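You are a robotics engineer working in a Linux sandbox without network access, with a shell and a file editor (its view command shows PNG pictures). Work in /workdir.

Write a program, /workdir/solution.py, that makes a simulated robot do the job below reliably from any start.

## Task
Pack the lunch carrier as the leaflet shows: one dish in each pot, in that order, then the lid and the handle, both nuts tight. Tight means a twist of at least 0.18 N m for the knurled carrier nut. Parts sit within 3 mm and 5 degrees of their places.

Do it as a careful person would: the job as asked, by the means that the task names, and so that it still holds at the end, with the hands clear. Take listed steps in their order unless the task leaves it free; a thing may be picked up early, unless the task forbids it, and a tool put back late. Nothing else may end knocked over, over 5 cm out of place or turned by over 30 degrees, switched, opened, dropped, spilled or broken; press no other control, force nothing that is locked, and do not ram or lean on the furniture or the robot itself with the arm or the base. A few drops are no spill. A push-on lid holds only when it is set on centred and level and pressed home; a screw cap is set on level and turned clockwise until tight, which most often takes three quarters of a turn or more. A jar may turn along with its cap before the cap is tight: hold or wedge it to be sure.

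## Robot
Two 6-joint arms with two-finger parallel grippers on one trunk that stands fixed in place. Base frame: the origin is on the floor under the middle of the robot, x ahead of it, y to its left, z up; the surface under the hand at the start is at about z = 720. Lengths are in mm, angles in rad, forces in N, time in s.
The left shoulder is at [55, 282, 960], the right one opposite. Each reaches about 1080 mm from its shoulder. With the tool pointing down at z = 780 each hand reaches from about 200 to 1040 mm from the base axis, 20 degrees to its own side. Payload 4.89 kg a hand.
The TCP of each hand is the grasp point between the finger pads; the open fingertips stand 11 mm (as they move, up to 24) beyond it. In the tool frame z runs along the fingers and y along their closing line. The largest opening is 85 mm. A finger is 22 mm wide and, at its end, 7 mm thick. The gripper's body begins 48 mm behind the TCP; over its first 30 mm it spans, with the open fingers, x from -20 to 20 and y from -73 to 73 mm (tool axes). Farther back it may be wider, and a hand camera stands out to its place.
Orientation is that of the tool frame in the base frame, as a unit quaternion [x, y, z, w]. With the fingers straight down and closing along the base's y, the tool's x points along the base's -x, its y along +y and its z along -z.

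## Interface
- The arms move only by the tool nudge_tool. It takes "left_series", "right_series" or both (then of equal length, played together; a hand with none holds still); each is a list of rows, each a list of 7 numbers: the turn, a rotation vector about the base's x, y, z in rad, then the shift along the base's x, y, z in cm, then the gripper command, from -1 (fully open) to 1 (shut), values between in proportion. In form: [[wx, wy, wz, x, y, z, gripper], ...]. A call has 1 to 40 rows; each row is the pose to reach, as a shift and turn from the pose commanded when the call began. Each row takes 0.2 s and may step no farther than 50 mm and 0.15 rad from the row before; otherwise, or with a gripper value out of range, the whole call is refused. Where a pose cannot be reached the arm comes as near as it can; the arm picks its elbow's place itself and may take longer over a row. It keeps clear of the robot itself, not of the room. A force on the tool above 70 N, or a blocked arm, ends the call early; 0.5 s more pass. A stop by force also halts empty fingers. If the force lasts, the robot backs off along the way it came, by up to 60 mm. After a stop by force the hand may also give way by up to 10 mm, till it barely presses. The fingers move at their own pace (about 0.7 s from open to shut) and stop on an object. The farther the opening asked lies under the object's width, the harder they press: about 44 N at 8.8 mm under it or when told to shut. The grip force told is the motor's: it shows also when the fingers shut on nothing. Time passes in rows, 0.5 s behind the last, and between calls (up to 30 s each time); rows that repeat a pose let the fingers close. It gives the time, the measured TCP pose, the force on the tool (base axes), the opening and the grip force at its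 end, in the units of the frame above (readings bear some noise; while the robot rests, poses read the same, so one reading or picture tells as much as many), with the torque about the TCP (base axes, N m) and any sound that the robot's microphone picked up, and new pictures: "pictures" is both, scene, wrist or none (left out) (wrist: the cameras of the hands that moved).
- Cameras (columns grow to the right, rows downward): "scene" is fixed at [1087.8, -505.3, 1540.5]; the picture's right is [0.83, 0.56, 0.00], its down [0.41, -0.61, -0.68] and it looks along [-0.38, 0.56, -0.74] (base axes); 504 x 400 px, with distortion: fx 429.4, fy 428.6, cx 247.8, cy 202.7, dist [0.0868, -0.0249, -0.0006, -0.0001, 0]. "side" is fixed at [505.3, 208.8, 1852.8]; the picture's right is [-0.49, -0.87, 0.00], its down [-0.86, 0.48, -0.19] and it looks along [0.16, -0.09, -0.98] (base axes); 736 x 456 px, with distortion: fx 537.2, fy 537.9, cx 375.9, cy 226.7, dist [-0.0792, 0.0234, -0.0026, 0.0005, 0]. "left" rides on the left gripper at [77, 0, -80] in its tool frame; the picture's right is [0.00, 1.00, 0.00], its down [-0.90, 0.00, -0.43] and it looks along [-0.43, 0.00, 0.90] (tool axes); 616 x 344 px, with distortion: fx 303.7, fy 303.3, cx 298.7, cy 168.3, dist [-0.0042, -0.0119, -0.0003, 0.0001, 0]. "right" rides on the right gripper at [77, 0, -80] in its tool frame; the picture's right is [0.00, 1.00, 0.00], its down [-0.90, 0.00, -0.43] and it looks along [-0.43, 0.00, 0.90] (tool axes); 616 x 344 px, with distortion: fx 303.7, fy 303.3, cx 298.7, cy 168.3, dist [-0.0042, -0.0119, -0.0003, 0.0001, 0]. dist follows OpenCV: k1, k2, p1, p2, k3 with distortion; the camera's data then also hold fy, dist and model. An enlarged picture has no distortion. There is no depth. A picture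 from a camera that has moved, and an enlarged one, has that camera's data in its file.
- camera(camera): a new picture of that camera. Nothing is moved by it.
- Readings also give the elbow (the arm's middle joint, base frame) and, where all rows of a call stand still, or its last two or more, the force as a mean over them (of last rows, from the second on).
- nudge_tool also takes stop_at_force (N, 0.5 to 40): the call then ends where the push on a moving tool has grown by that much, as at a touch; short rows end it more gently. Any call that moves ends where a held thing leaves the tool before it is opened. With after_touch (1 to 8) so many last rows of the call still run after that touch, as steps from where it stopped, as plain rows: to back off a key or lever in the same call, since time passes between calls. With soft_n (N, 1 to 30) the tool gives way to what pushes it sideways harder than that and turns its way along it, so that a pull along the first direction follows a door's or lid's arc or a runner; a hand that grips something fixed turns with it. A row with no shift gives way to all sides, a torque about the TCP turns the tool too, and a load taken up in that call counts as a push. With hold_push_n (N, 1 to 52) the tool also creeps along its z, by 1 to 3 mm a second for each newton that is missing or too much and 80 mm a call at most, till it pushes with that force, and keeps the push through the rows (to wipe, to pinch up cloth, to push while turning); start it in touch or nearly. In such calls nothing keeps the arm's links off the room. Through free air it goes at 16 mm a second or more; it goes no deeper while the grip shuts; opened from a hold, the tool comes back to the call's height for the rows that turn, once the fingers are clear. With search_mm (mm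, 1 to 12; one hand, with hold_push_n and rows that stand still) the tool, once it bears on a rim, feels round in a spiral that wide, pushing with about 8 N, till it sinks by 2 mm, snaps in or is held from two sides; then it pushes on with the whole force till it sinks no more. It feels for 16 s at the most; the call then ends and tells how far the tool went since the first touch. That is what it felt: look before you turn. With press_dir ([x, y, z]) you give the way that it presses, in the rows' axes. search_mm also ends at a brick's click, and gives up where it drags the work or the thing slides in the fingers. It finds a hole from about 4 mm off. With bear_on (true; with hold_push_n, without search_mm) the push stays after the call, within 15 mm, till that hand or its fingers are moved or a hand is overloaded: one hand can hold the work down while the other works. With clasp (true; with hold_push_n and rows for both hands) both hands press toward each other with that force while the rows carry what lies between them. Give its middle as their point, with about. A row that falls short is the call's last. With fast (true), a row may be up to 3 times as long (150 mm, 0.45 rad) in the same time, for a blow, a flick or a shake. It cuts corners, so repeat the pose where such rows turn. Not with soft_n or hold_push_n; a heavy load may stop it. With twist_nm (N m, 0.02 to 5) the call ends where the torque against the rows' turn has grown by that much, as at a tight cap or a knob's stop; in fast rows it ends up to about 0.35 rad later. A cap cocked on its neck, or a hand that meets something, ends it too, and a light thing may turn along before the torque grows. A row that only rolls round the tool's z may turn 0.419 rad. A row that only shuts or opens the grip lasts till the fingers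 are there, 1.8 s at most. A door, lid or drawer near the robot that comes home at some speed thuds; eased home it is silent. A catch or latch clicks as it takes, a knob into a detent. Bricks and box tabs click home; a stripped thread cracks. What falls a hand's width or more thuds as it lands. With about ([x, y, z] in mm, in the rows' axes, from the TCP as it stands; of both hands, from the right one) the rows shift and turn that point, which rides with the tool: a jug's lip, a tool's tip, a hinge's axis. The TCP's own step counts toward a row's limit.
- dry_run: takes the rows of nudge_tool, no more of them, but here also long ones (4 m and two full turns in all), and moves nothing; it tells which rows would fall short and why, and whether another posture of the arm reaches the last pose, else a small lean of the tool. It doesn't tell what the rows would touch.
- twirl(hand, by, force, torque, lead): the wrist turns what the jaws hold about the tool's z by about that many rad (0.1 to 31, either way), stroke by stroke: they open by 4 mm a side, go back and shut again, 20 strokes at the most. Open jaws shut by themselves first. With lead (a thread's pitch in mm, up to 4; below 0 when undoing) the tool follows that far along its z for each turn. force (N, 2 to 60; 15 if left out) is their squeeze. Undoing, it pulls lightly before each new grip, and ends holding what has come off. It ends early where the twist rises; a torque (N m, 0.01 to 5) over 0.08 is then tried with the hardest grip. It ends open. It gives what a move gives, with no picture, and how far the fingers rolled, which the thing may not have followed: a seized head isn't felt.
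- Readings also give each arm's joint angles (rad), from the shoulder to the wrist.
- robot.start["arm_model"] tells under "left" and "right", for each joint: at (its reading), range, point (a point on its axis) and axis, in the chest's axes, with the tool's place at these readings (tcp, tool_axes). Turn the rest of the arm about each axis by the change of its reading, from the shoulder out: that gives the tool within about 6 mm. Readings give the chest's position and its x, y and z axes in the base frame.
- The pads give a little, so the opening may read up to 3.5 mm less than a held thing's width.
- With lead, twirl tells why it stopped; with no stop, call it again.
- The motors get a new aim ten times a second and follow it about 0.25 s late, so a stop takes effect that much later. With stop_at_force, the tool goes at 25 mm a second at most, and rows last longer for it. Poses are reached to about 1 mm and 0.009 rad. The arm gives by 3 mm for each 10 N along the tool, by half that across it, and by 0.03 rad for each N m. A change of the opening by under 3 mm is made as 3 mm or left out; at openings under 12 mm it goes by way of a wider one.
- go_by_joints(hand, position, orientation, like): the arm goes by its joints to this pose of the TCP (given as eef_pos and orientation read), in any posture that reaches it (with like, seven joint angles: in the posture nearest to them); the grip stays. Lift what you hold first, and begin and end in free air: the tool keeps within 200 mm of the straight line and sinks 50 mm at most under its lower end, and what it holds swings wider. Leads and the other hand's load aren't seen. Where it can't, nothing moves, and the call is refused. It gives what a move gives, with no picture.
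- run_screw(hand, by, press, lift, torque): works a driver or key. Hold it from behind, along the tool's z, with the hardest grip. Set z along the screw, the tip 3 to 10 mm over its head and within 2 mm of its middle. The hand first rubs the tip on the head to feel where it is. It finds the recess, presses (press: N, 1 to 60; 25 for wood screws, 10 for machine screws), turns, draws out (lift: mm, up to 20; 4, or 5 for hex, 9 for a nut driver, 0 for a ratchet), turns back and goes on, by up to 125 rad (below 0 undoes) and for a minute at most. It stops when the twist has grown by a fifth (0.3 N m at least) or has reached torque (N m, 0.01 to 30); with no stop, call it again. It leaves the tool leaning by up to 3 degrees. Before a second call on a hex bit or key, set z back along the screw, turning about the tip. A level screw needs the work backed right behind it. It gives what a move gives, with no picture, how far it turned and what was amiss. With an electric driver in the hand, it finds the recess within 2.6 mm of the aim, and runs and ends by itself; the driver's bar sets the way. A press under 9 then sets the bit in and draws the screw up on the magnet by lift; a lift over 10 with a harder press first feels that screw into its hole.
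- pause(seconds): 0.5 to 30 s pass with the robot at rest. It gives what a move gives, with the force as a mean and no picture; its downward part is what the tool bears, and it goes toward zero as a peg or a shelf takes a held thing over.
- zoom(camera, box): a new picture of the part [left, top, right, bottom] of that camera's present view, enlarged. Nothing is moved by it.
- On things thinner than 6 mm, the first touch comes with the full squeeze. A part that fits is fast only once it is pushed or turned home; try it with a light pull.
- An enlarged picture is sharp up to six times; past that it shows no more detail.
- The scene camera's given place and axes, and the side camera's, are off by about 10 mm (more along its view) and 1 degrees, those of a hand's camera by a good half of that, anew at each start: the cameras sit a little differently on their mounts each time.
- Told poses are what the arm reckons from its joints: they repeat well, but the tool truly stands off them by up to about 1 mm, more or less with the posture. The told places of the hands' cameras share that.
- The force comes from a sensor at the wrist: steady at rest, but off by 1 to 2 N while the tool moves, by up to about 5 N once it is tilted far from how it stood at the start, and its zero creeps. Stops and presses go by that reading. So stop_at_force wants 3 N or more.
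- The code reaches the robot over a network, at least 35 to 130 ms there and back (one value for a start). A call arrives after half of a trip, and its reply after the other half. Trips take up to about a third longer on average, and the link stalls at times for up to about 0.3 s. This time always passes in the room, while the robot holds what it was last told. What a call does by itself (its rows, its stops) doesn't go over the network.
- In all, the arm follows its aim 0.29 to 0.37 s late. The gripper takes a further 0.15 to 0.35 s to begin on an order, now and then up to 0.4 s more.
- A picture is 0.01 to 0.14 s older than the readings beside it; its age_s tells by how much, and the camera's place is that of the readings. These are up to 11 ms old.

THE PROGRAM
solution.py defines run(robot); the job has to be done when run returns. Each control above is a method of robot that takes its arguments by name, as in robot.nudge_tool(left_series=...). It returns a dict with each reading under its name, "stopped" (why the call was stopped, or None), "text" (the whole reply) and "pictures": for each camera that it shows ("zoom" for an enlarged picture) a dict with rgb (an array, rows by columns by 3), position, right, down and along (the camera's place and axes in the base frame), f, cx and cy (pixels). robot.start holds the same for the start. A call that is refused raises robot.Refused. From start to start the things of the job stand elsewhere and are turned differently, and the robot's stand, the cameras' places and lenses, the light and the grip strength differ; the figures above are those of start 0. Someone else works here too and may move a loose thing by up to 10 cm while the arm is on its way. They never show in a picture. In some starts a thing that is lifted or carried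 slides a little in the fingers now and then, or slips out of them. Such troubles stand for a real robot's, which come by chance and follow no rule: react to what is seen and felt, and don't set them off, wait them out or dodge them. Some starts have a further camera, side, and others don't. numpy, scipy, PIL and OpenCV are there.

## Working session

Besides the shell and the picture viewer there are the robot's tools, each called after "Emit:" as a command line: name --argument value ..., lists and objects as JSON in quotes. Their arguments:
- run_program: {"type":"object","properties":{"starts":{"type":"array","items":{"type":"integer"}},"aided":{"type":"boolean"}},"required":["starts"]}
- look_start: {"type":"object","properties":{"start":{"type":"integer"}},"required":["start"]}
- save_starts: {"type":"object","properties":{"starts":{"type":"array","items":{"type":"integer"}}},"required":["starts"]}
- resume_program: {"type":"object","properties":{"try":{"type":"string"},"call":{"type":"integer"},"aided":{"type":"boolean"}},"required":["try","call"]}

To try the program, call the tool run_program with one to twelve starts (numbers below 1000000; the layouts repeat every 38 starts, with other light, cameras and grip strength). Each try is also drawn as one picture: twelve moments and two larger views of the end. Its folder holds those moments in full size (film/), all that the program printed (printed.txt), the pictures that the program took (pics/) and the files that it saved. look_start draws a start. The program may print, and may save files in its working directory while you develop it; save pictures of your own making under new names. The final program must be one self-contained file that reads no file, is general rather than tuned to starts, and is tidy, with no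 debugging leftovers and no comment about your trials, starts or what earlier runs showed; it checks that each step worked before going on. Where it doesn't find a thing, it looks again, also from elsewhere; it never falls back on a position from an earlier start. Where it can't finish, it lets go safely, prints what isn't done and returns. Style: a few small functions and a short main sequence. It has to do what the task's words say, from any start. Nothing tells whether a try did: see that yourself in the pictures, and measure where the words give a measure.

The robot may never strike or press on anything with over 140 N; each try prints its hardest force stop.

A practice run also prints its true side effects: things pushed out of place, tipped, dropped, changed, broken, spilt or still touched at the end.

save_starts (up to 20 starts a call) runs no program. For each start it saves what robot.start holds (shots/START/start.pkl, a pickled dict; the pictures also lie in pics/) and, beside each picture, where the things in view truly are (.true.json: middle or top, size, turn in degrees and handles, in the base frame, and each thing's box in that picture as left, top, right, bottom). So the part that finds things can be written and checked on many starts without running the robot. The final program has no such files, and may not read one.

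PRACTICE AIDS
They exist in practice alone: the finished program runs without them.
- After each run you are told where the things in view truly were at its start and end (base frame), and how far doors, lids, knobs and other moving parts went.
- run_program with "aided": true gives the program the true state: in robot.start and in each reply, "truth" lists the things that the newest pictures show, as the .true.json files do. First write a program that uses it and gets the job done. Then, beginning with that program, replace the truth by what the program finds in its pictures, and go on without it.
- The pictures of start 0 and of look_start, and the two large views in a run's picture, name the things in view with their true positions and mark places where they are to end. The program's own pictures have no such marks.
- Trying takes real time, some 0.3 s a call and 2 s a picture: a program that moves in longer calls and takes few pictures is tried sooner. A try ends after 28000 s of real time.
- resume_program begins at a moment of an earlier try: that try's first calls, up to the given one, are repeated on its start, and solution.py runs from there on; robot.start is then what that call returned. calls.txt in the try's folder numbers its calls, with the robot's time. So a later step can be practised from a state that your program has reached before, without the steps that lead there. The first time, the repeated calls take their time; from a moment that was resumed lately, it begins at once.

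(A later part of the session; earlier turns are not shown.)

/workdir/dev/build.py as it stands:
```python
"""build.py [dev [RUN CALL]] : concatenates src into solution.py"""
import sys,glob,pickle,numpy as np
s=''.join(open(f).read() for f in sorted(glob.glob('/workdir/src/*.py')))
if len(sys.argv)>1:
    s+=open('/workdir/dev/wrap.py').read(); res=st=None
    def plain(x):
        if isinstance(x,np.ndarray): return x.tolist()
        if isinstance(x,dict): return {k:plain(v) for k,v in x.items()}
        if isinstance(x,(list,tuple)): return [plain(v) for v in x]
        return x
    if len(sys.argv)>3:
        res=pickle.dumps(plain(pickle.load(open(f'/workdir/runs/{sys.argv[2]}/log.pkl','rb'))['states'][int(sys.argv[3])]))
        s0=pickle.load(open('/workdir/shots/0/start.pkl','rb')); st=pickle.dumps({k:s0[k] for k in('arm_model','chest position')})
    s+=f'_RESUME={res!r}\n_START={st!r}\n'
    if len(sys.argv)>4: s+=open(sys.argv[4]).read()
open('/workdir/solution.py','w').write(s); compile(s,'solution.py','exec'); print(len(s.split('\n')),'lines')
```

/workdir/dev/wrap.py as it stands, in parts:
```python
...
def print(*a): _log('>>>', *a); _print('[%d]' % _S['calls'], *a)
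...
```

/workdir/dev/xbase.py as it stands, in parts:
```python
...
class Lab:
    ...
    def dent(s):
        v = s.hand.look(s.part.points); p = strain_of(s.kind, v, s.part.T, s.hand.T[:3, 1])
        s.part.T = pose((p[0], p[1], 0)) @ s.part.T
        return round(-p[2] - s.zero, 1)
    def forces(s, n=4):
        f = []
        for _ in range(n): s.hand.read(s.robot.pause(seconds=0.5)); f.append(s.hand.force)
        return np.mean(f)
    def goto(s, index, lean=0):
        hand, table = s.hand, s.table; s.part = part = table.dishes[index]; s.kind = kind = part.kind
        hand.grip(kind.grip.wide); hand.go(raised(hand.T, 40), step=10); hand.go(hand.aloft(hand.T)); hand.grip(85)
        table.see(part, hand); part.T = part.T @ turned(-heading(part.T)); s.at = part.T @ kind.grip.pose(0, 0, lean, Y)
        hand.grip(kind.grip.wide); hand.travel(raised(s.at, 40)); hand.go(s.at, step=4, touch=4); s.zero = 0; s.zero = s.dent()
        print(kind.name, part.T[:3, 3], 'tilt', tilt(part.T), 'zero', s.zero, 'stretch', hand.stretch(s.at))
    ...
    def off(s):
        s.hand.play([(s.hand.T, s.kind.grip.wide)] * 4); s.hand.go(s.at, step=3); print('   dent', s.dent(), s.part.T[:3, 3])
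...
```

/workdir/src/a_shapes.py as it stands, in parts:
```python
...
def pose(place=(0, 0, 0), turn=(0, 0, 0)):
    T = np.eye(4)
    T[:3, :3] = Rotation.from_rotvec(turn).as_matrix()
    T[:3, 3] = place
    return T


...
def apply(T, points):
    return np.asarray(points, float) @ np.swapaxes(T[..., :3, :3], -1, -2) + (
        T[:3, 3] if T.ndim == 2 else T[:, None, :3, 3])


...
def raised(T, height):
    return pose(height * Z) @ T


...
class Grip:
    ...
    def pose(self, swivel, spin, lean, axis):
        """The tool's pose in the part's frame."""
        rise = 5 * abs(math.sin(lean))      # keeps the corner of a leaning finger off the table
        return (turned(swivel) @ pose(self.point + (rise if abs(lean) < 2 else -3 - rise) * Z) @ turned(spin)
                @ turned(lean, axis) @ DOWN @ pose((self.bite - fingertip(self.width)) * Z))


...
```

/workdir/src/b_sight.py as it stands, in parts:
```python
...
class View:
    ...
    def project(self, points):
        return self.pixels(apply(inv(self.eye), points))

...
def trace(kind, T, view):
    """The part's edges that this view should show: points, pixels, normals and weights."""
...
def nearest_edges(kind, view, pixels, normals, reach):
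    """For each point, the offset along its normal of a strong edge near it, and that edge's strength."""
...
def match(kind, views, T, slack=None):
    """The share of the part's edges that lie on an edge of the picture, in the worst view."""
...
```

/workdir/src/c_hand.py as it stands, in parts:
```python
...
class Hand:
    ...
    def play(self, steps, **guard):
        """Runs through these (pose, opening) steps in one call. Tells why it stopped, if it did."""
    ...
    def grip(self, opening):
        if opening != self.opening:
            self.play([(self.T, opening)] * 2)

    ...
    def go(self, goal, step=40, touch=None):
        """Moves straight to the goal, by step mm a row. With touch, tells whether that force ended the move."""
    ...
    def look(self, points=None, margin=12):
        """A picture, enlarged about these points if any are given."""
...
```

```bash
cd /workdir
cat >> dev/xbase.py <<'E'
    def height(s, local):
        kind, T, view = s.kind, s.hand.T @ local, s.hand.look(apply(s.hand.T @ local, s.kind.points), 14)
        def M(p): return pose((0, p[0], p[1])) @ T @ np.diag([1, 1 + p[2] / kind.grip.width, 1, 1])
        res = []
        for dz in (0, -4, -8):
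            p = np.array([0, dz, s.hand.width - kind.grip.width])
            for reach in (5, 4, 3, 2):
                pts, px, nn, w = trace(kind, M(p), view); off, st = nearest_edges(kind, view, px, nn, reach)
                tg, w = px + off[:, None] * nn, np.sqrt(w * np.minimum(st / .08, 1))
                p = least_squares(lambda q: w * np.sum((view.project(apply(M(q), pts)) - tg) * nn, 1), p, loss='soft_l1').x
            res.append((match(kind, [view], M(p), 1.2), p))
        return max(res, key=lambda r: r[0])[1][1]
    def carry(s, tag):
        hand, at = s.hand, s.hand.T; local = inv(at) @ s.part.T; f0 = s.forces(4); w = hand.width; z = [s.height(local)]; f = []
        hand.play([(raised(at, h), hand.opening) for h in (4, 8, 12, 12, 12)]); z.append(s.height(local)); f.append(s.forces(2))
        if f[-1] > 0.2:
            for d in ((0, 0, 60), (-160, 0, 60), (-160, 0, 220), (-160, 0, 60), (0, 0, 60), (0, 0, 12)):
                try: hand.go(pose(d) @ at)
                except Trouble: pass
            f.append(s.forces(4)); z.append(s.height(local))
        if f[-1] < 0.2: hand.grip(s.kind.grip.wide)
        hand.go(at, step=2, touch=4); hand.play([(hand.T, s.kind.grip.wide)] * 4); hand.go(s.at, step=3)
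        print(s.kind.name, tag, 'w %.1f F %.2f' % (w, f0), np.round(f, 2), 'slide', np.round(np.array(z[1:]) - z[0], 1), 'dent', s.dent(), s.part.T[:2, 3])
        return f[-1] > 0.2 or len(f) == 1
E
cat dev/xbase.py > dev/x14.py; cat >> dev/x14.py <<'E'
def _run(robot):
    lab = Lab(robot, 0, 'right', None); hand = lab.hand
    for index in (3, 0):
        lab.goto(index); W = lab.kind.grip.width
        for over in (4.5, 4.5, 3.5, 3.5, 2.5, 2.5, 1.5):
            hand.play([(lab.at, W + 4)] * 2); hand.play([(lab.at, W - over)] * 4)
            if not lab.carry(over): break
E
python dev/build.py dev 032_start196 98 dev/x14.py
```

```text
1577 lines
```

Emit:
resume_program --try "032_start196" --call 99

```text
start 196: the program ran to its end; ended at 527 s after 318 calls; force stops 0; side effects: carrier flan on the floor; picture: runs/040_start196/film.png
truly, at the start (base frame, mm): lunch carrier frame middle [855.0, -7.0, 816.0], turned -90.0 degrees; carrier pot middle [877.0, 168.0, 749.0], turned -90.0 degrees; thick corn cake middle [685.0, -342.0, 742.0], turned -64.0 degrees; carrier pot middle [733.0, 168.0, 749.0], turned -90.0 degrees; pork patty middle [849.0, -455.0, 739.0], turned -83.0 degrees; carrier pot middle [920.0, 373.0, 749.0], turned -46.0 degrees; green sauce tub middle [858.0, -175.0, 741.0], turned -128.0 degrees; carrier pot middle [720.0, 441.0, 748.0], turned 30.0 degrees; little caramel flan middle [745.0, -433.0, 744.0], turned -162.0 degrees; carrier lid middle [733.0, -172.0, 744.0], turned -90.0 degrees; carrier handle middle [720.0, -7.0, 760.0], turned -90.0 degrees; knurled carrier nut middle [874.0, -246.0, 738.0], turned 55.0 degrees; knurled carrier nut middle [931.0, -273.0, 738.0], turned -29.0 degrees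; green serving mat middle [805.0, -352.0, 732.0], turned -90.0 degrees; lunch board middle [805.0, -7.0, 725.0], turned -90.0 degrees
truly, at the end (base frame, mm): lunch carrier frame middle [855.0, -7.0, 816.0], turned -90.0 degrees; carrier pot middle [877.0, 168.0, 749.0], turned -90.0 degrees; thick corn cake middle [684.0, -342.0, 742.0], turned -63.0 degrees; carrier pot middle [733.0, 168.0, 749.0], turned -90.0 degrees; pork patty middle [849.0, -455.0, 739.0], turned -83.0 degrees; carrier pot middle [920.0, 373.0, 749.0], turned -46.0 degrees; green sauce tub middle [858.0, -175.0, 741.0], turned -128.0 degrees; carrier pot middle [720.0, 441.0, 748.0], turned 30.0 degrees; little caramel flan middle [438.0, -72.0, 23.0], turned -143.0 degrees; carrier lid middle [733.0, -172.0, 744.0], turned -90.0 degrees; carrier handle middle [720.0, -7.0, 760.0], turned -90.0 degrees; knurled carrier nut middle [874.0, -246.0, 738.0], turned 55.0 degrees; knurled carrier nut middle [931.0, -273.0, 738.0], turned -29.0 degrees; green serving mat middle [805.0, -352.0, 732.0], turned -90.0 degrees; lunch board middle [805.0, -7.0, 725.0], turned -90.0 degrees
[13] flan [ 745.01 -432.79  734.08] tilt 2.580956827951785e-08 zero 0.5 stretch 574.0694754787487
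[39] flan 4.5 w 48.3 F 1.85 [1.8 1.5] slide [ 0.3 -0.1] dent 0.0 [ 744.69 -433.07]
[65] flan 4.5 w 49.5 F 1.42 [0.7  1.12] slide [0.1 0. ] dent 0.1 [ 744.08 -432.54]
[91] flan 3.5 w 50.7 F 1.00 [0.6  0.75] slide [ 0.6 -0. ] dent 0.1 [ 743.57 -433.07]
[117] flan 3.5 w 49.5 F 1.60 [0.85 1.02] slide [-0.3  0.1] dent 0.1 [ 743.05 -433.92]
[143] flan 2.5 w 50.4 F 1.02 [0.9 0.8] slide [ 0.2 -1.5] dent 0.0 [ 743.45 -433.23]
[171] flan 2.5 w 51.6 F 0.47 [0.5  0.05] slide [-0.1 -3.8] dent 4.6 [ 743.68 -431.27]
[184] corn cake [ 686.4  -341.94  731.31] tilt 0.0 zero -0.2 stretch 518.4196338484666
[210] corn cake 4.5 w 51.6 F 1.05 [1.1  0.95] slide [ 0.2 -0.1] dent 0.2 [ 686.52 -342.23]
[236] corn cake 4.5 w 51.3 F 1.18 [1.4 1. ] slide [-0.2  0.2] dent 0.4 [ 685.93 -342.39]
[252] corn cake 3.5 w 52.5 F 1.10 [0.1] slide [-10.2] dent 0.2 [ 685.63 -342.4 ]
[268] corn cake 3.5 w 52.5 F 1.12 [0.05] slide [-11.4] dent 0.3 [ 685.85 -342.09]
[284] corn cake 2.5 w 53.7 F 0.98 [0.1] slide [-11.7] dent 0.0 [ 686.46 -341.91]
[300] corn cake 2.5 w 53.7 F 0.97 [0.1] slide [-11.7] dent 0.2 [ 686.18 -341.79]
[316] corn cake 1.5 w 54.3 F 1.25 [0.05] slide [-11.9] dent 0.3 [ 685.48 -342.29]
[316] END 527 s
```

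```bash
cd /workdir && ls && wc -l src/*.py
```

```text
dev
o31.png
o33.png
o36.png
o38.png
o39.png
o40.png
o41.png
pics
runs
shots
solution.py
src
src_before030
start0
truth.py
  295 src/a_shapes.py
  269 src/b_sight.py
  177 src/c_hand.py
  407 src/d_job.py
  145 src/e_nuts.py
   24 src/f_main.py
 1317 total
```

```bash
cd /workdir && cat src/a_shapes.py src/c_hand.py
```

```text
"""Packs the lunch carrier: four pots with a dish in each, the lid, the handle and two nuts.

The parts are found by colour and measured by fitting their shapes to the edges in the hand
cameras' pictures. Lengths are in mm and angles in rad; a pose is a 4 x 4 matrix.
"""
import math
from contextlib import suppress
from dataclasses import dataclass, replace
from functools import lru_cache
from itertools import combinations, islice

import cv2
import numpy as np
from numpy.linalg import inv, norm
from scipy.optimize import least_squares
from scipy.spatial.transform import Rotation

X, Y, Z = np.eye(3)


class Trouble(Exception):
    """A step did not work, and may be tried again."""


class GiveUp(Exception):
    """The job cannot be finished."""


# ---------------------------------------------------------------- geometry

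def pose(place=(0, 0, 0), turn=(0, 0, 0)):
    T = np.eye(4)
    T[:3, :3] = Rotation.from_rotvec(turn).as_matrix()
    T[:3, 3] = place
    return T


def turned(angle, axis=Z):
    return pose(turn=angle * axis)


def apply(T, points):
    return np.asarray(points, float) @ np.swapaxes(T[..., :3, :3], -1, -2) + (
        T[:3, 3] if T.ndim == 2 else T[:, None, :3, 3])


def unit(v):
    return v / np.maximum(norm(v, axis=-1, keepdims=True), 1e-9)


def rotvec(T):
    return Rotation.from_matrix(T[:3, :3]).as_rotvec()


def swing(a, b):
    """The shortest turn from direction a to direction b."""
    return unit(np.cross(a, b)) * math.acos(np.clip(a @ b, -1, 1))


def tilt(T):
    return math.acos(np.clip(T[2, 2], -1, 1))


def heading(T):
    return math.atan2(T[1, 0] - T[0, 1], T[0, 0] + T[1, 1])


def levelled(T, pivot):
    """T turned level about this point of its own."""
    return pose(apply(T, pivot), swing(T[:3, 2], Z)) @ pose(turn=rotvec(T)) @ pose(-pivot)


def raised(T, height):
    return pose(height * Z) @ T


def distance(a, b):
    return norm(a[:3, 3] - b[:3, 3])


def around(count):
    return (np.arange(count) - count // 2) * math.tau / count


def circle(radius, z, count=64):
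    a = around(count)
    return np.column_stack([radius * np.cos(a), radius * np.sin(a), np.full(count, z)])


@dataclass(eq=False)
class Piece:
    """A convex body of revolution, perhaps with a bore."""
    profile: list       # (radius, height) pairs
    T: np.ndarray = None
    bore: float = -1
    rings: list = ()    # (radius, height) of the circles that show on its top or underside
    outline: float = 0  # how far its outline can be trusted to show: polished flanks mirror the table
    weight: float = 1   # of its edges in a fit

    def __post_init__(self):
        self.T = pose() if self.T is None else self.T
        radii, heights = zip(*self.profile)
        self.tube = np.r_[inv(self.T).ravel(), self.bore, max(radii), min(heights), max(heights)]
        self.skin = apply(self.T, np.vstack([circle(r, z) for r, z in self.profile]))
        self.loops = [(apply(self.T, circle(r, z)), self.T[:3, 2] * (1 if z > min(heights) else -1))
                      for r, z in self.rings]


def rod(start, end, radius, **more):
    line = np.subtract(end, start)
    return Piece([(radius, 0), (radius, norm(line))], pose(start, swing(Z, unit(line))), **more)


def tubes(pieces, T):
    """The pieces at pose T as plain tubes, one a row: base-to-tube matrix, radii and heights."""
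    rows = np.array([piece.tube for piece in pieces])
    rows[:, :16] = (rows[:, :16].reshape(-1, 4, 4) @ inv(T)).reshape(-1, 16)
    return rows


def blocked(solids, eye, points):
    """For each tube and point, whether the tube stands between the point and the eye."""
    frames, (bore, radius, low, high) = solids[:, :16].reshape(-1, 4, 4), solids[:, 16:].T[..., None]
    a = apply(frames, points)
    d = apply(frames, [eye]) - a + 1e-9
    first, last = np.clip(np.sort([(low + 0.3 - a[..., 2]) / d[..., 2],
                                   (high - 0.3 - a[..., 2]) / d[..., 2]], axis=0), 0, 1)
    aa, ad, dd = (p[..., 0] * q[..., 0] + p[..., 1] * q[..., 1] for p, q in ((a, a), (a, d), (d, d)))
    r0, r1, least = (np.sqrt(abs(aa + 2 * t * ad + t * t * dd))
                     for t in (first, last, np.clip(-ad / dd, first, last)))
    return (last > first) & (least < radius - 0.3) & (np.maximum(r0, r1) > bore + 0.3)


def clearance(solids, points):
    """The least distance from any of the points to any of the tubes."""
    frames, (bore, radius, low, high) = solids[:, :16].reshape(-1, 4, 4), solids[:, 16:].T[..., None]
    a = apply(frames, points)
    r, z = np.hypot(a[..., 0], a[..., 1]), a[..., 2]
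    return np.maximum(np.maximum(r - radius, bore - r), np.maximum(low - z, z - high)).min(initial=99)


# ---------------------------------------------------------------- the parts

BOARD = 730                     # about the height of what the parts stand on
DOWN = turned(math.pi, Y)       # fingers straight down, the camera on the robot's side
ROD_X, ROD_TOP = 68, 171.5      # the frame's rods; each part's x runs through its two ears
POT_SEAT, POT_STEP, POT_FLOOR, LID_SEAT, HANDLE_SEAT = 6, 34, 6, 142, 150
NUT_START, NUT_SEAT, NUT_PITCH = 160, 153.5, 1.0


def fingertip(width):
    """How far the fingertips stand beyond the TCP at this opening."""
    return 24 - 57.15 * (0.9948 - math.sqrt(1 - (width / 114.3 - 0.102) ** 2))


@dataclass
class Grip:
    width: float        # of what is between the fingers
    squeeze: float      # the opening to ask for
    wide: float         # the opening to come with, where there is room
    loose: float        # the opening to let go with
    point: tuple        # where the pads meet the part
    bite: float         # how far the fingertips reach past that point
    ways: list          # turns of the whole grasp: (about the part's axis, of the hand, lean, its axis)
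    force: float = 1.3  # N: the least that holds it

    def pose(self, swivel, spin, lean, axis):
        """The tool's pose in the part's frame."""
        rise = 5 * abs(math.sin(lean))      # keeps the corner of a leaning finger off the table
        return (turned(swivel) @ pose(self.point + (rise if abs(lean) < 2 else -3 - rise) * Z) @ turned(spin)
                @ turned(lean, axis) @ DOWN @ pose((self.bite - fingertip(self.width)) * Z))


@dataclass(eq=False)
class Kind:
    name: str
    pieces: list        # its origin is the middle of its foot
    colour: tuple       # log red/green, log blue/green and log brightness, against the wood
    patch: tuple        # radius and height of the patch that has this colour
    grip: Grip
    spins: int          # in how many ways, turned about its axis, it may be taken and put down
    entry: float = None     # the height at which a rod enters it
    shading: float = 1      # how much brightness counts in its edges, beside colour
    slack: float = 1.6      # by how many pixels its edges may stray from the model's

    def __post_init__(self):
        self.points = np.vstack([piece.skin[::4] for piece in self.pieces])
        self.middle = Z * self.points[:, 2].max() / 2
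        self.radius = norm(self.points - self.middle, axis=1).max()
        self.eared = self.spins <= 2


def ears(radius, top, tab):
    return [piece for side in (1, -1) for piece in (
        Piece([(radius, top - 4), (radius, top)], pose(side * ROD_X * X), bore=4, rings=[(radius, top), (4, top)]),
        Piece([(6.5, top - 4), (6.5, top + 1)], pose(side * tab * X)))]


def leaning(most, swivels=(0,), spins=(0,), axis=Y):
    sizes = 0, 0.1, 0.2, 0.3, 0.45, 0.6, 0.8, 1, 1.3, 1.6, 1.9, 2.7, 2.85
    leans = sorted({side * lean for lean in sizes for side in (1, -1) if lean <= most})
    return [(swivel, spin, lean, axis) for lean in leans for swivel in swivels for spin in spins]


def dish(name, pieces, colour, width, squeeze, force, height, **more):
    grip = Grip(width, squeeze, width + 16, width + 6, (0, 0, height), max(height - 6, 6), leaning(1.0), force)
    return Kind(name, pieces, colour, (width / 2 - 1, 20), grip, 24, shading=0.35, **more)


THREADS = [Piece([(3.05, 150), (3.05, ROD_TOP - 1), (2.2, ROD_TOP)], pose(s * ROD_X * X), outline=1) for s in (1, -1)]
FRAME = Kind('frame', [Piece([(58, 0), (58, 6)], rings=[(58, 6)])] + THREADS + [
    piece for s in (1, -1) for piece in (rod((s * ROD_X, 0, 6), (s * ROD_X, 0, 150), 2.85, outline=1),
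                                         Piece([(11, 0), (11, 7)], pose(s * 60 * X)))],
             (-0.2, 0.32, 0.2), (58, 6), None, 1)
POT = Kind('pot', [Piece([(54.05, 35.5), (54.05, 37.4)], bore=50.9, rings=[(54.05, 37.4), (50.9, 37.4)]),
                   Piece([(53.5, 4), (53.5, 35.5)], bore=51, rings=[(54.05, 35.5), (50.9, 35.5)], weight=0.6),
                   Piece([(49, 0), (49, 6)])] + ears(9.5, 30, 59),
           (-0.18, 0.26, 0.25), (50, 20),
           Grip(5, 0, 30, 16, (0, 52.3, 28), 8, leaning(0.3, (0, 0.2, -0.2), around(2))), 2, entry=26)
LID = Kind('lid', [Piece([(55, 4), (55, 7)], rings=[(55, 6.7)]), Piece([(49, 0), (49, 4)]),
                   Piece([(11, 18), (11, 26.5), (9.5, 28)], outline=0.5), Piece([(7.5, 7), (7.5, 18)])]
           + ears(9.5, 8, 57), (-0.48, 0.84, -0.25), (55, 8),
           Grip(22, 0, 45, 36, (0, 0, 22), 9, leaning(0.45, spins=[math.pi / 2])), 2, entry=4)
HANDLE = Kind('handle', [Piece([(7, -31), (8.75, -20), (8.75, 20), (7, 31)], pose(52.5 * Z, swing(Z, X)), outline=1)] + [
    piece for s in (1, -1) for piece in (rod((s * 35, 0, 15), (s * 35, 0, 52), 2.5),
                                         rod((s * 56, 0, 4), (s * 35, 0, 15), 2.5))] + ears(12, 4, 56),
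              (0.5, 0.17, -0.43), (14, 55),
              Grip(17.5, 0, 36, 30, (0, 0, 52.5), 14, leaning(0.45, axis=X)), 2, entry=0)
NUT = Kind('nut', [Piece([(13.5, 7), (13.5, 16)], rings=[(13.5, 7), (13.5, 16)], outline=0.7),
                   Piece([(6, 0), (6, 7)], rings=[(6, 0)], outline=0.7),
                   Piece([(3, 0), (3, 16)], rings=[(3, 0), (3, 16)], weight=2)], (0.08, -0.46, -0.3), (13.5, 12),
           Grip(27, 24, 42, 35, (0, 0, 11.5), 4, leaning(3)), 24, entry=0, shading=0.6)
DISHES = [
    dish('corn cake', [Piece([(26, 0), (28, 4.6), (27.8, 15), (25.4, 18.5), (19, 23)], outline=1)],
         (-0.14, 0.05, 0.42), 56, 49.6, 1.7, 11, slack=2.6),
    dish('pork patty', [Piece([(25.2, 0), (27, 4.8), (27, 13.4), (26, 16.2), (23, 20)], outline=1)],
         (0.17, 0.13, -0.35), 54, 52.7, 1.25, 11, slack=2.6),
    dish('sauce tub', [Piece([(24.5, 17.7), (24.5, 22)], outline=1), Piece([(18.6, 0), (23.4, 17.7)], outline=1)],
         (-0.75, -0.13, -0.08), 49, 47.2, 1.25, 18),
    dish('flan', [Piece([(27, 19), (27, 20)], rings=[(27, 20), (23.9, 20)]), Piece([(21, 0), (25.5, 19)])],
         (0.15, -0.5, 0.03), 54, 47, 1.7, 18)]


class Part:
    """One thing: its pose is kept relative to what carries it, a hand or the frame, if any."""

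    def __init__(self, kind):
        self.kind, self.on, self.local = kind, None, None
        self.home = self.seat = None        # where it was picked up, and its place in the frame
        self.slips = 0

    @property
    def known(self):
        return self.local is not None and getattr(self.on, 'known', True)

    @property
    def T(self):
        return self.local if self.on is None else self.on.T @ self.local

    @T.setter
    def T(self, T):
        self.local = T if self.on is None else inv(self.on.T) @ T

    def rest_on(self, carrier):
        T, self.on = self.T, carrier
        self.T = T

    @property
    def middle(self):
        return apply(self.T, self.kind.middle)

    @property
    def points(self):
        return apply(self.T, self.kind.points)


def solids_of(parts):
    return np.vstack([np.empty((0, 20))] + [tubes(part.kind.pieces, part.T) for part in parts])


@lru_cache(maxsize=None)
def gripper(width):
    """The gripper's pieces and points on their surfaces, in the tool frame."""
    tip, bars = fingertip(width), []
    for side in (1, -1):
        for half, out, back, radius in ((11, 4, 4, 4), (11, 5, 12, 5), (11, 6, 21, 6), (11, 7, 31, 7),
                                        (20, 14, 47, 13)):
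            bars.append((np.array([-half, side * (width / 2 + out), tip - back]), 2 * half * X, radius))
        bars.append((np.array([-20, side * (width / 3 + 27), -58]), 40 * X, 18))
    bars += [(np.array([-57, 0, -98]), 157 * X, 25), (-132 * Z, 60 * Z, 38), (-260 * Z, 130 * Z, 46)]
    pieces = [rod(start, start + line, radius) for start, line, radius in bars]
    points = [apply(piece.T, circle(radius, z, max(8, radius)))
              for piece, (_, line, radius) in zip(pieces, bars)
              for z in np.linspace(0, norm(line), int(norm(line) / max(7, radius / 2)) + 1)]
    return pieces, np.vstack(points)


# ---------------------------------------------------------------- the arms

SAFE_HEIGHT = BOARD + 255       # here the hand and its load clear everything
LONGEST, MOST_SPIN, MOST_LEAN = 810, 2.35, 1.2
EMPTY = 0.3                     # N: the grip force reads less with nothing between the fingers
FINGER_STEP = 3.2               # about the least that the opening can change by
FINEST = 0.42                   # mm a pixel: pictures are enlarged no further


def attitude(T):
    """The tool's lean from straight down, about x and y, and its spin about the vertical."""
    lean = swing(-Z, T[:3, 2])
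    return np.r_[lean[:2], heading(pose(turn=-lean) @ T @ DOWN)]


def tool(place, lean_x=0, lean_y=0, spin=0):
    return pose(place, (lean_x, lean_y, 0)) @ turned(spin) @ DOWN


def backed(T, length):
    return T @ pose(-length * Z)


class Hand:
    def __init__(self, robot, side):
        self.robot, self.side, self.out = robot, side, 1 if side == 'left' else -1
        self.shoulder = np.add(robot.start['chest position'], robot.start['arm_model'][side]['point'][0])
        self.read(robot.start)
        self.opening, self.load = 85, None
        self.lens = robot.start['pictures'][side]
        self.camera = inv(self.T) @ camera_pose(self.lens)
        self.mount, self.wood = np.eye(4), None     # the camera's error in place, and its colour of wood

    def read(self, reply):
        place, turn, self.moment, self.width, self.force = (
            reply[f'{self.side}_{name}'] for name in ('eef_pos', 'orientation', 'moment', 'grip_width', 'grip_force'))
        self.T = pose(place, Rotation.from_quat(turn).as_rotvec())

    def wrist(self, T):
        """The wrist's three joints for this pose, from the tool to the forearm."""
        last = T[:3, 3] - 242 * T[:3, 2]
        x, y, _ = last - self.shoulder
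        bearing = math.atan2(y, x) + self.out * math.asin(134 / max(math.hypot(x, y), 134))
        across = np.array([-math.sin(bearing), math.cos(bearing), 0])
        middle = last - 100 * unit(np.cross(T[:3, 2], across))
        return np.array([last, middle, middle + self.out * 134 * across])

    def stretch(self, T):
        return norm(self.wrist(T)[2] - self.shoulder)

    def strain(self, T):
        """How awkward this pose is. The wrist is kept in from the left, where the table meets a wall."""
        *lean, spin = attitude(T)
        stretch = self.stretch(T)
        if stretch > LONGEST or abs(spin) > MOST_SPIN or norm(lean) > MOST_LEAN:
            return math.inf
        return (max(stretch - 765, 0) + max(self.wrist(T)[0, 1] - 330, 0)) / 25 + 0.3 * abs(spin) + 1.5 * norm(lean)

    def eased(self, T):
        """The pose, leaning as much as it takes to be in reach."""
        axis = unit(np.cross(T[:3, 3] - self.shoulder, Z))
        leans = [pose(T[:3, 3], lean * axis) @ pose(turn=rotvec(T)) for lean in np.arange(0, 0.9, 0.03)]
        return next((U for U in leans if self.stretch(U) <= LONGEST), leans[-1])

    def play(self, steps, **guard):
        """Runs through these (pose, opening) steps in one call. Tells why it stopped, if it did."""
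        rows = [np.r_[rotvec(T @ inv(self.T)), (T - self.T)[:3, 3] / 10,
                      np.clip(1 - (opening - 0.4) / 42.55, -1, 1)].tolist() for T, opening in steps]
        reply = self.robot.nudge_tool(**{self.side + '_series': rows}, **guard)
        self.read(reply)
        self.opening = steps[-1][1]
        return reply['stopped']

    def grip(self, opening):
        if opening != self.opening:
            self.play([(self.T, opening)] * 2)

    def mean_force(self):
        forces = [self.force]
        for _ in range(3):
            self.read(self.robot.pause(seconds=0.5))
            forces.append(self.force)
        return np.mean(forces)

    def pinch(self, grip, force):
        """Closes on something soft till it is held with this force. Fingers that come at speed dent it,
        so they go by small steps; and where it takes a little more, they start over from just outside."""
        steps = np.arange(grip.squeeze, grip.width + 1, FINGER_STEP)[::-1]
        for deeper in np.arange(0, 7, 0.5):
            for opening in (grip.width + 4, *(steps - deeper)):
                self.play([(self.T, opening)] * 5)
            if self.mean_force() > force:
                return

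    def holds(self, kind):
        if kind in DISHES:
            return self.force > 2 * EMPTY or self.mean_force() > EMPTY
        return self.force > kind.grip.force and abs(self.width - kind.grip.width) < 3

    def go(self, goal, step=40, touch=None):
        """Moves straight to the goal, by step mm a row. With touch, tells whether that force ended the move."""
        for _ in range(12):
            here, there = (np.r_[T[:3, 3], attitude(T)] for T in (self.T, goal))
            count = math.ceil(max(distance(self.T, goal) / step, norm((there - here)[3:]) / 0.14, 1))
            line = np.linspace(here, there, count + 1)[1:21]
            steps = [(tool(p[:3], *p[3:]), self.opening) for p in line]
            stopped = self.play(steps + steps[-1:], **({'stop_at_force': touch} if touch else {}))
            if self.load and not self.holds(self.load.kind):
                raise Trouble(f'the {self.load.kind.name} slipped out of the fingers')
            if stopped and 'left the tool' not in stopped:
                if touch:
                    return True
                raise Trouble(f'the {self.side} arm was stopped: {stopped}')
            if not stopped and count == len(line):
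                break
        if distance(self.T, goal) > 6:
            raise Trouble(f'the {self.side} arm fell short')
        return False

    def feel(self):
        """Presses down lightly and feels round in a spiral, till the held part drops over the rod."""
        self.play([(self.T, self.opening)] * 3, hold_push_n=5, search_mm=5, press_dir=[0, 0, -1])

    def aloft(self, T):
        return self.eased(raised(T, max(SAFE_HEIGHT - T[2, 3], 0)))

    def travel(self, goal):
        """Goes up, across and down."""
        if norm((goal - self.T)[:2, 3]) > 40:
            for T in (self.T, goal):
                if T[2, 3] < SAFE_HEIGHT - 5:
                    self.go(self.aloft(T))
        self.go(goal)

    def park(self):
        home = tool((420, 330 * self.out, SAFE_HEIGHT + 65))
        if distance(self.T, home) > 10:
            self.travel(home)

    def look(self, points=None, margin=12):
        """A picture, enlarged about these points if any are given."""
        size = np.array(self.lens['rgb'].shape[1::-1])
        middle, share = size / 2, 1
        if points is not None:
            seen = apply(inv(self.T @ self.camera @ self.mount), points)
            scale = self.lens['f'] / np.maximum(seen[:, 2:], 20)
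            pixels = seen[:, :2] * scale + (self.lens['cx'], self.lens['cy'])
            low, high = np.clip([pixels.min(axis=0) - margin * scale.mean(), pixels.max(axis=0) + margin * scale.mean()],
                                0, size)
            middle, share = (low + high) / 2, np.clip(max(*(high - low) / size, FINEST * scale.mean()), 1 / 6, 1)
        corner = np.clip(middle - share * size / 2, 0, size - share * size)
        reply = self.robot.zoom(camera=self.side, box=np.r_[corner, corner + share * size].round(2).tolist())
        return View(reply['pictures']['zoom'], self)

    def calibrate(self, kind, foot):
        """Finds how the camera truly sits, from pictures of one part. Tells whether that worked."""
        low = foot + 215 * Z
        stations = [tool(low, spin=spin) for spin in (0, 2, -2)] + [tool(low + 185 * Z)]
        for spin, pitch in ((0, 0.5), (self.out * math.pi / 2, -0.3)):
            aimed = turned(spin) @ turned(pitch, Y) @ DOWN
            stations.append(pose(foot + kind.middle - apply(aimed @ self.camera, (430 - 150 * max(pitch, 0)) * Z)) @ aimed)
        self.travel(stations[0])
        views = []
        for station in stations:
            self.go(self.eased(station))
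            views.append(self.look(foot + circle(78, 20), 25))
        results = []
        for depth in (0, -9, 9, -18, 18):
            self.mount = pose(depth * Z)
            T = best_spin(kind, views[:3], align(kind, views, pose(foot), with_mount=True))
            T = fit(kind, views, T, (14, 11, 9, 6, 5, 4, 3, 2, 2), with_mount=True)
            results.append((match(kind, views, T), self.mount))
        score, mount = max(results, key=lambda result: result[0])
        self.mount = mount if score > 0.7 else np.eye(4)
        return score > 0.7
```

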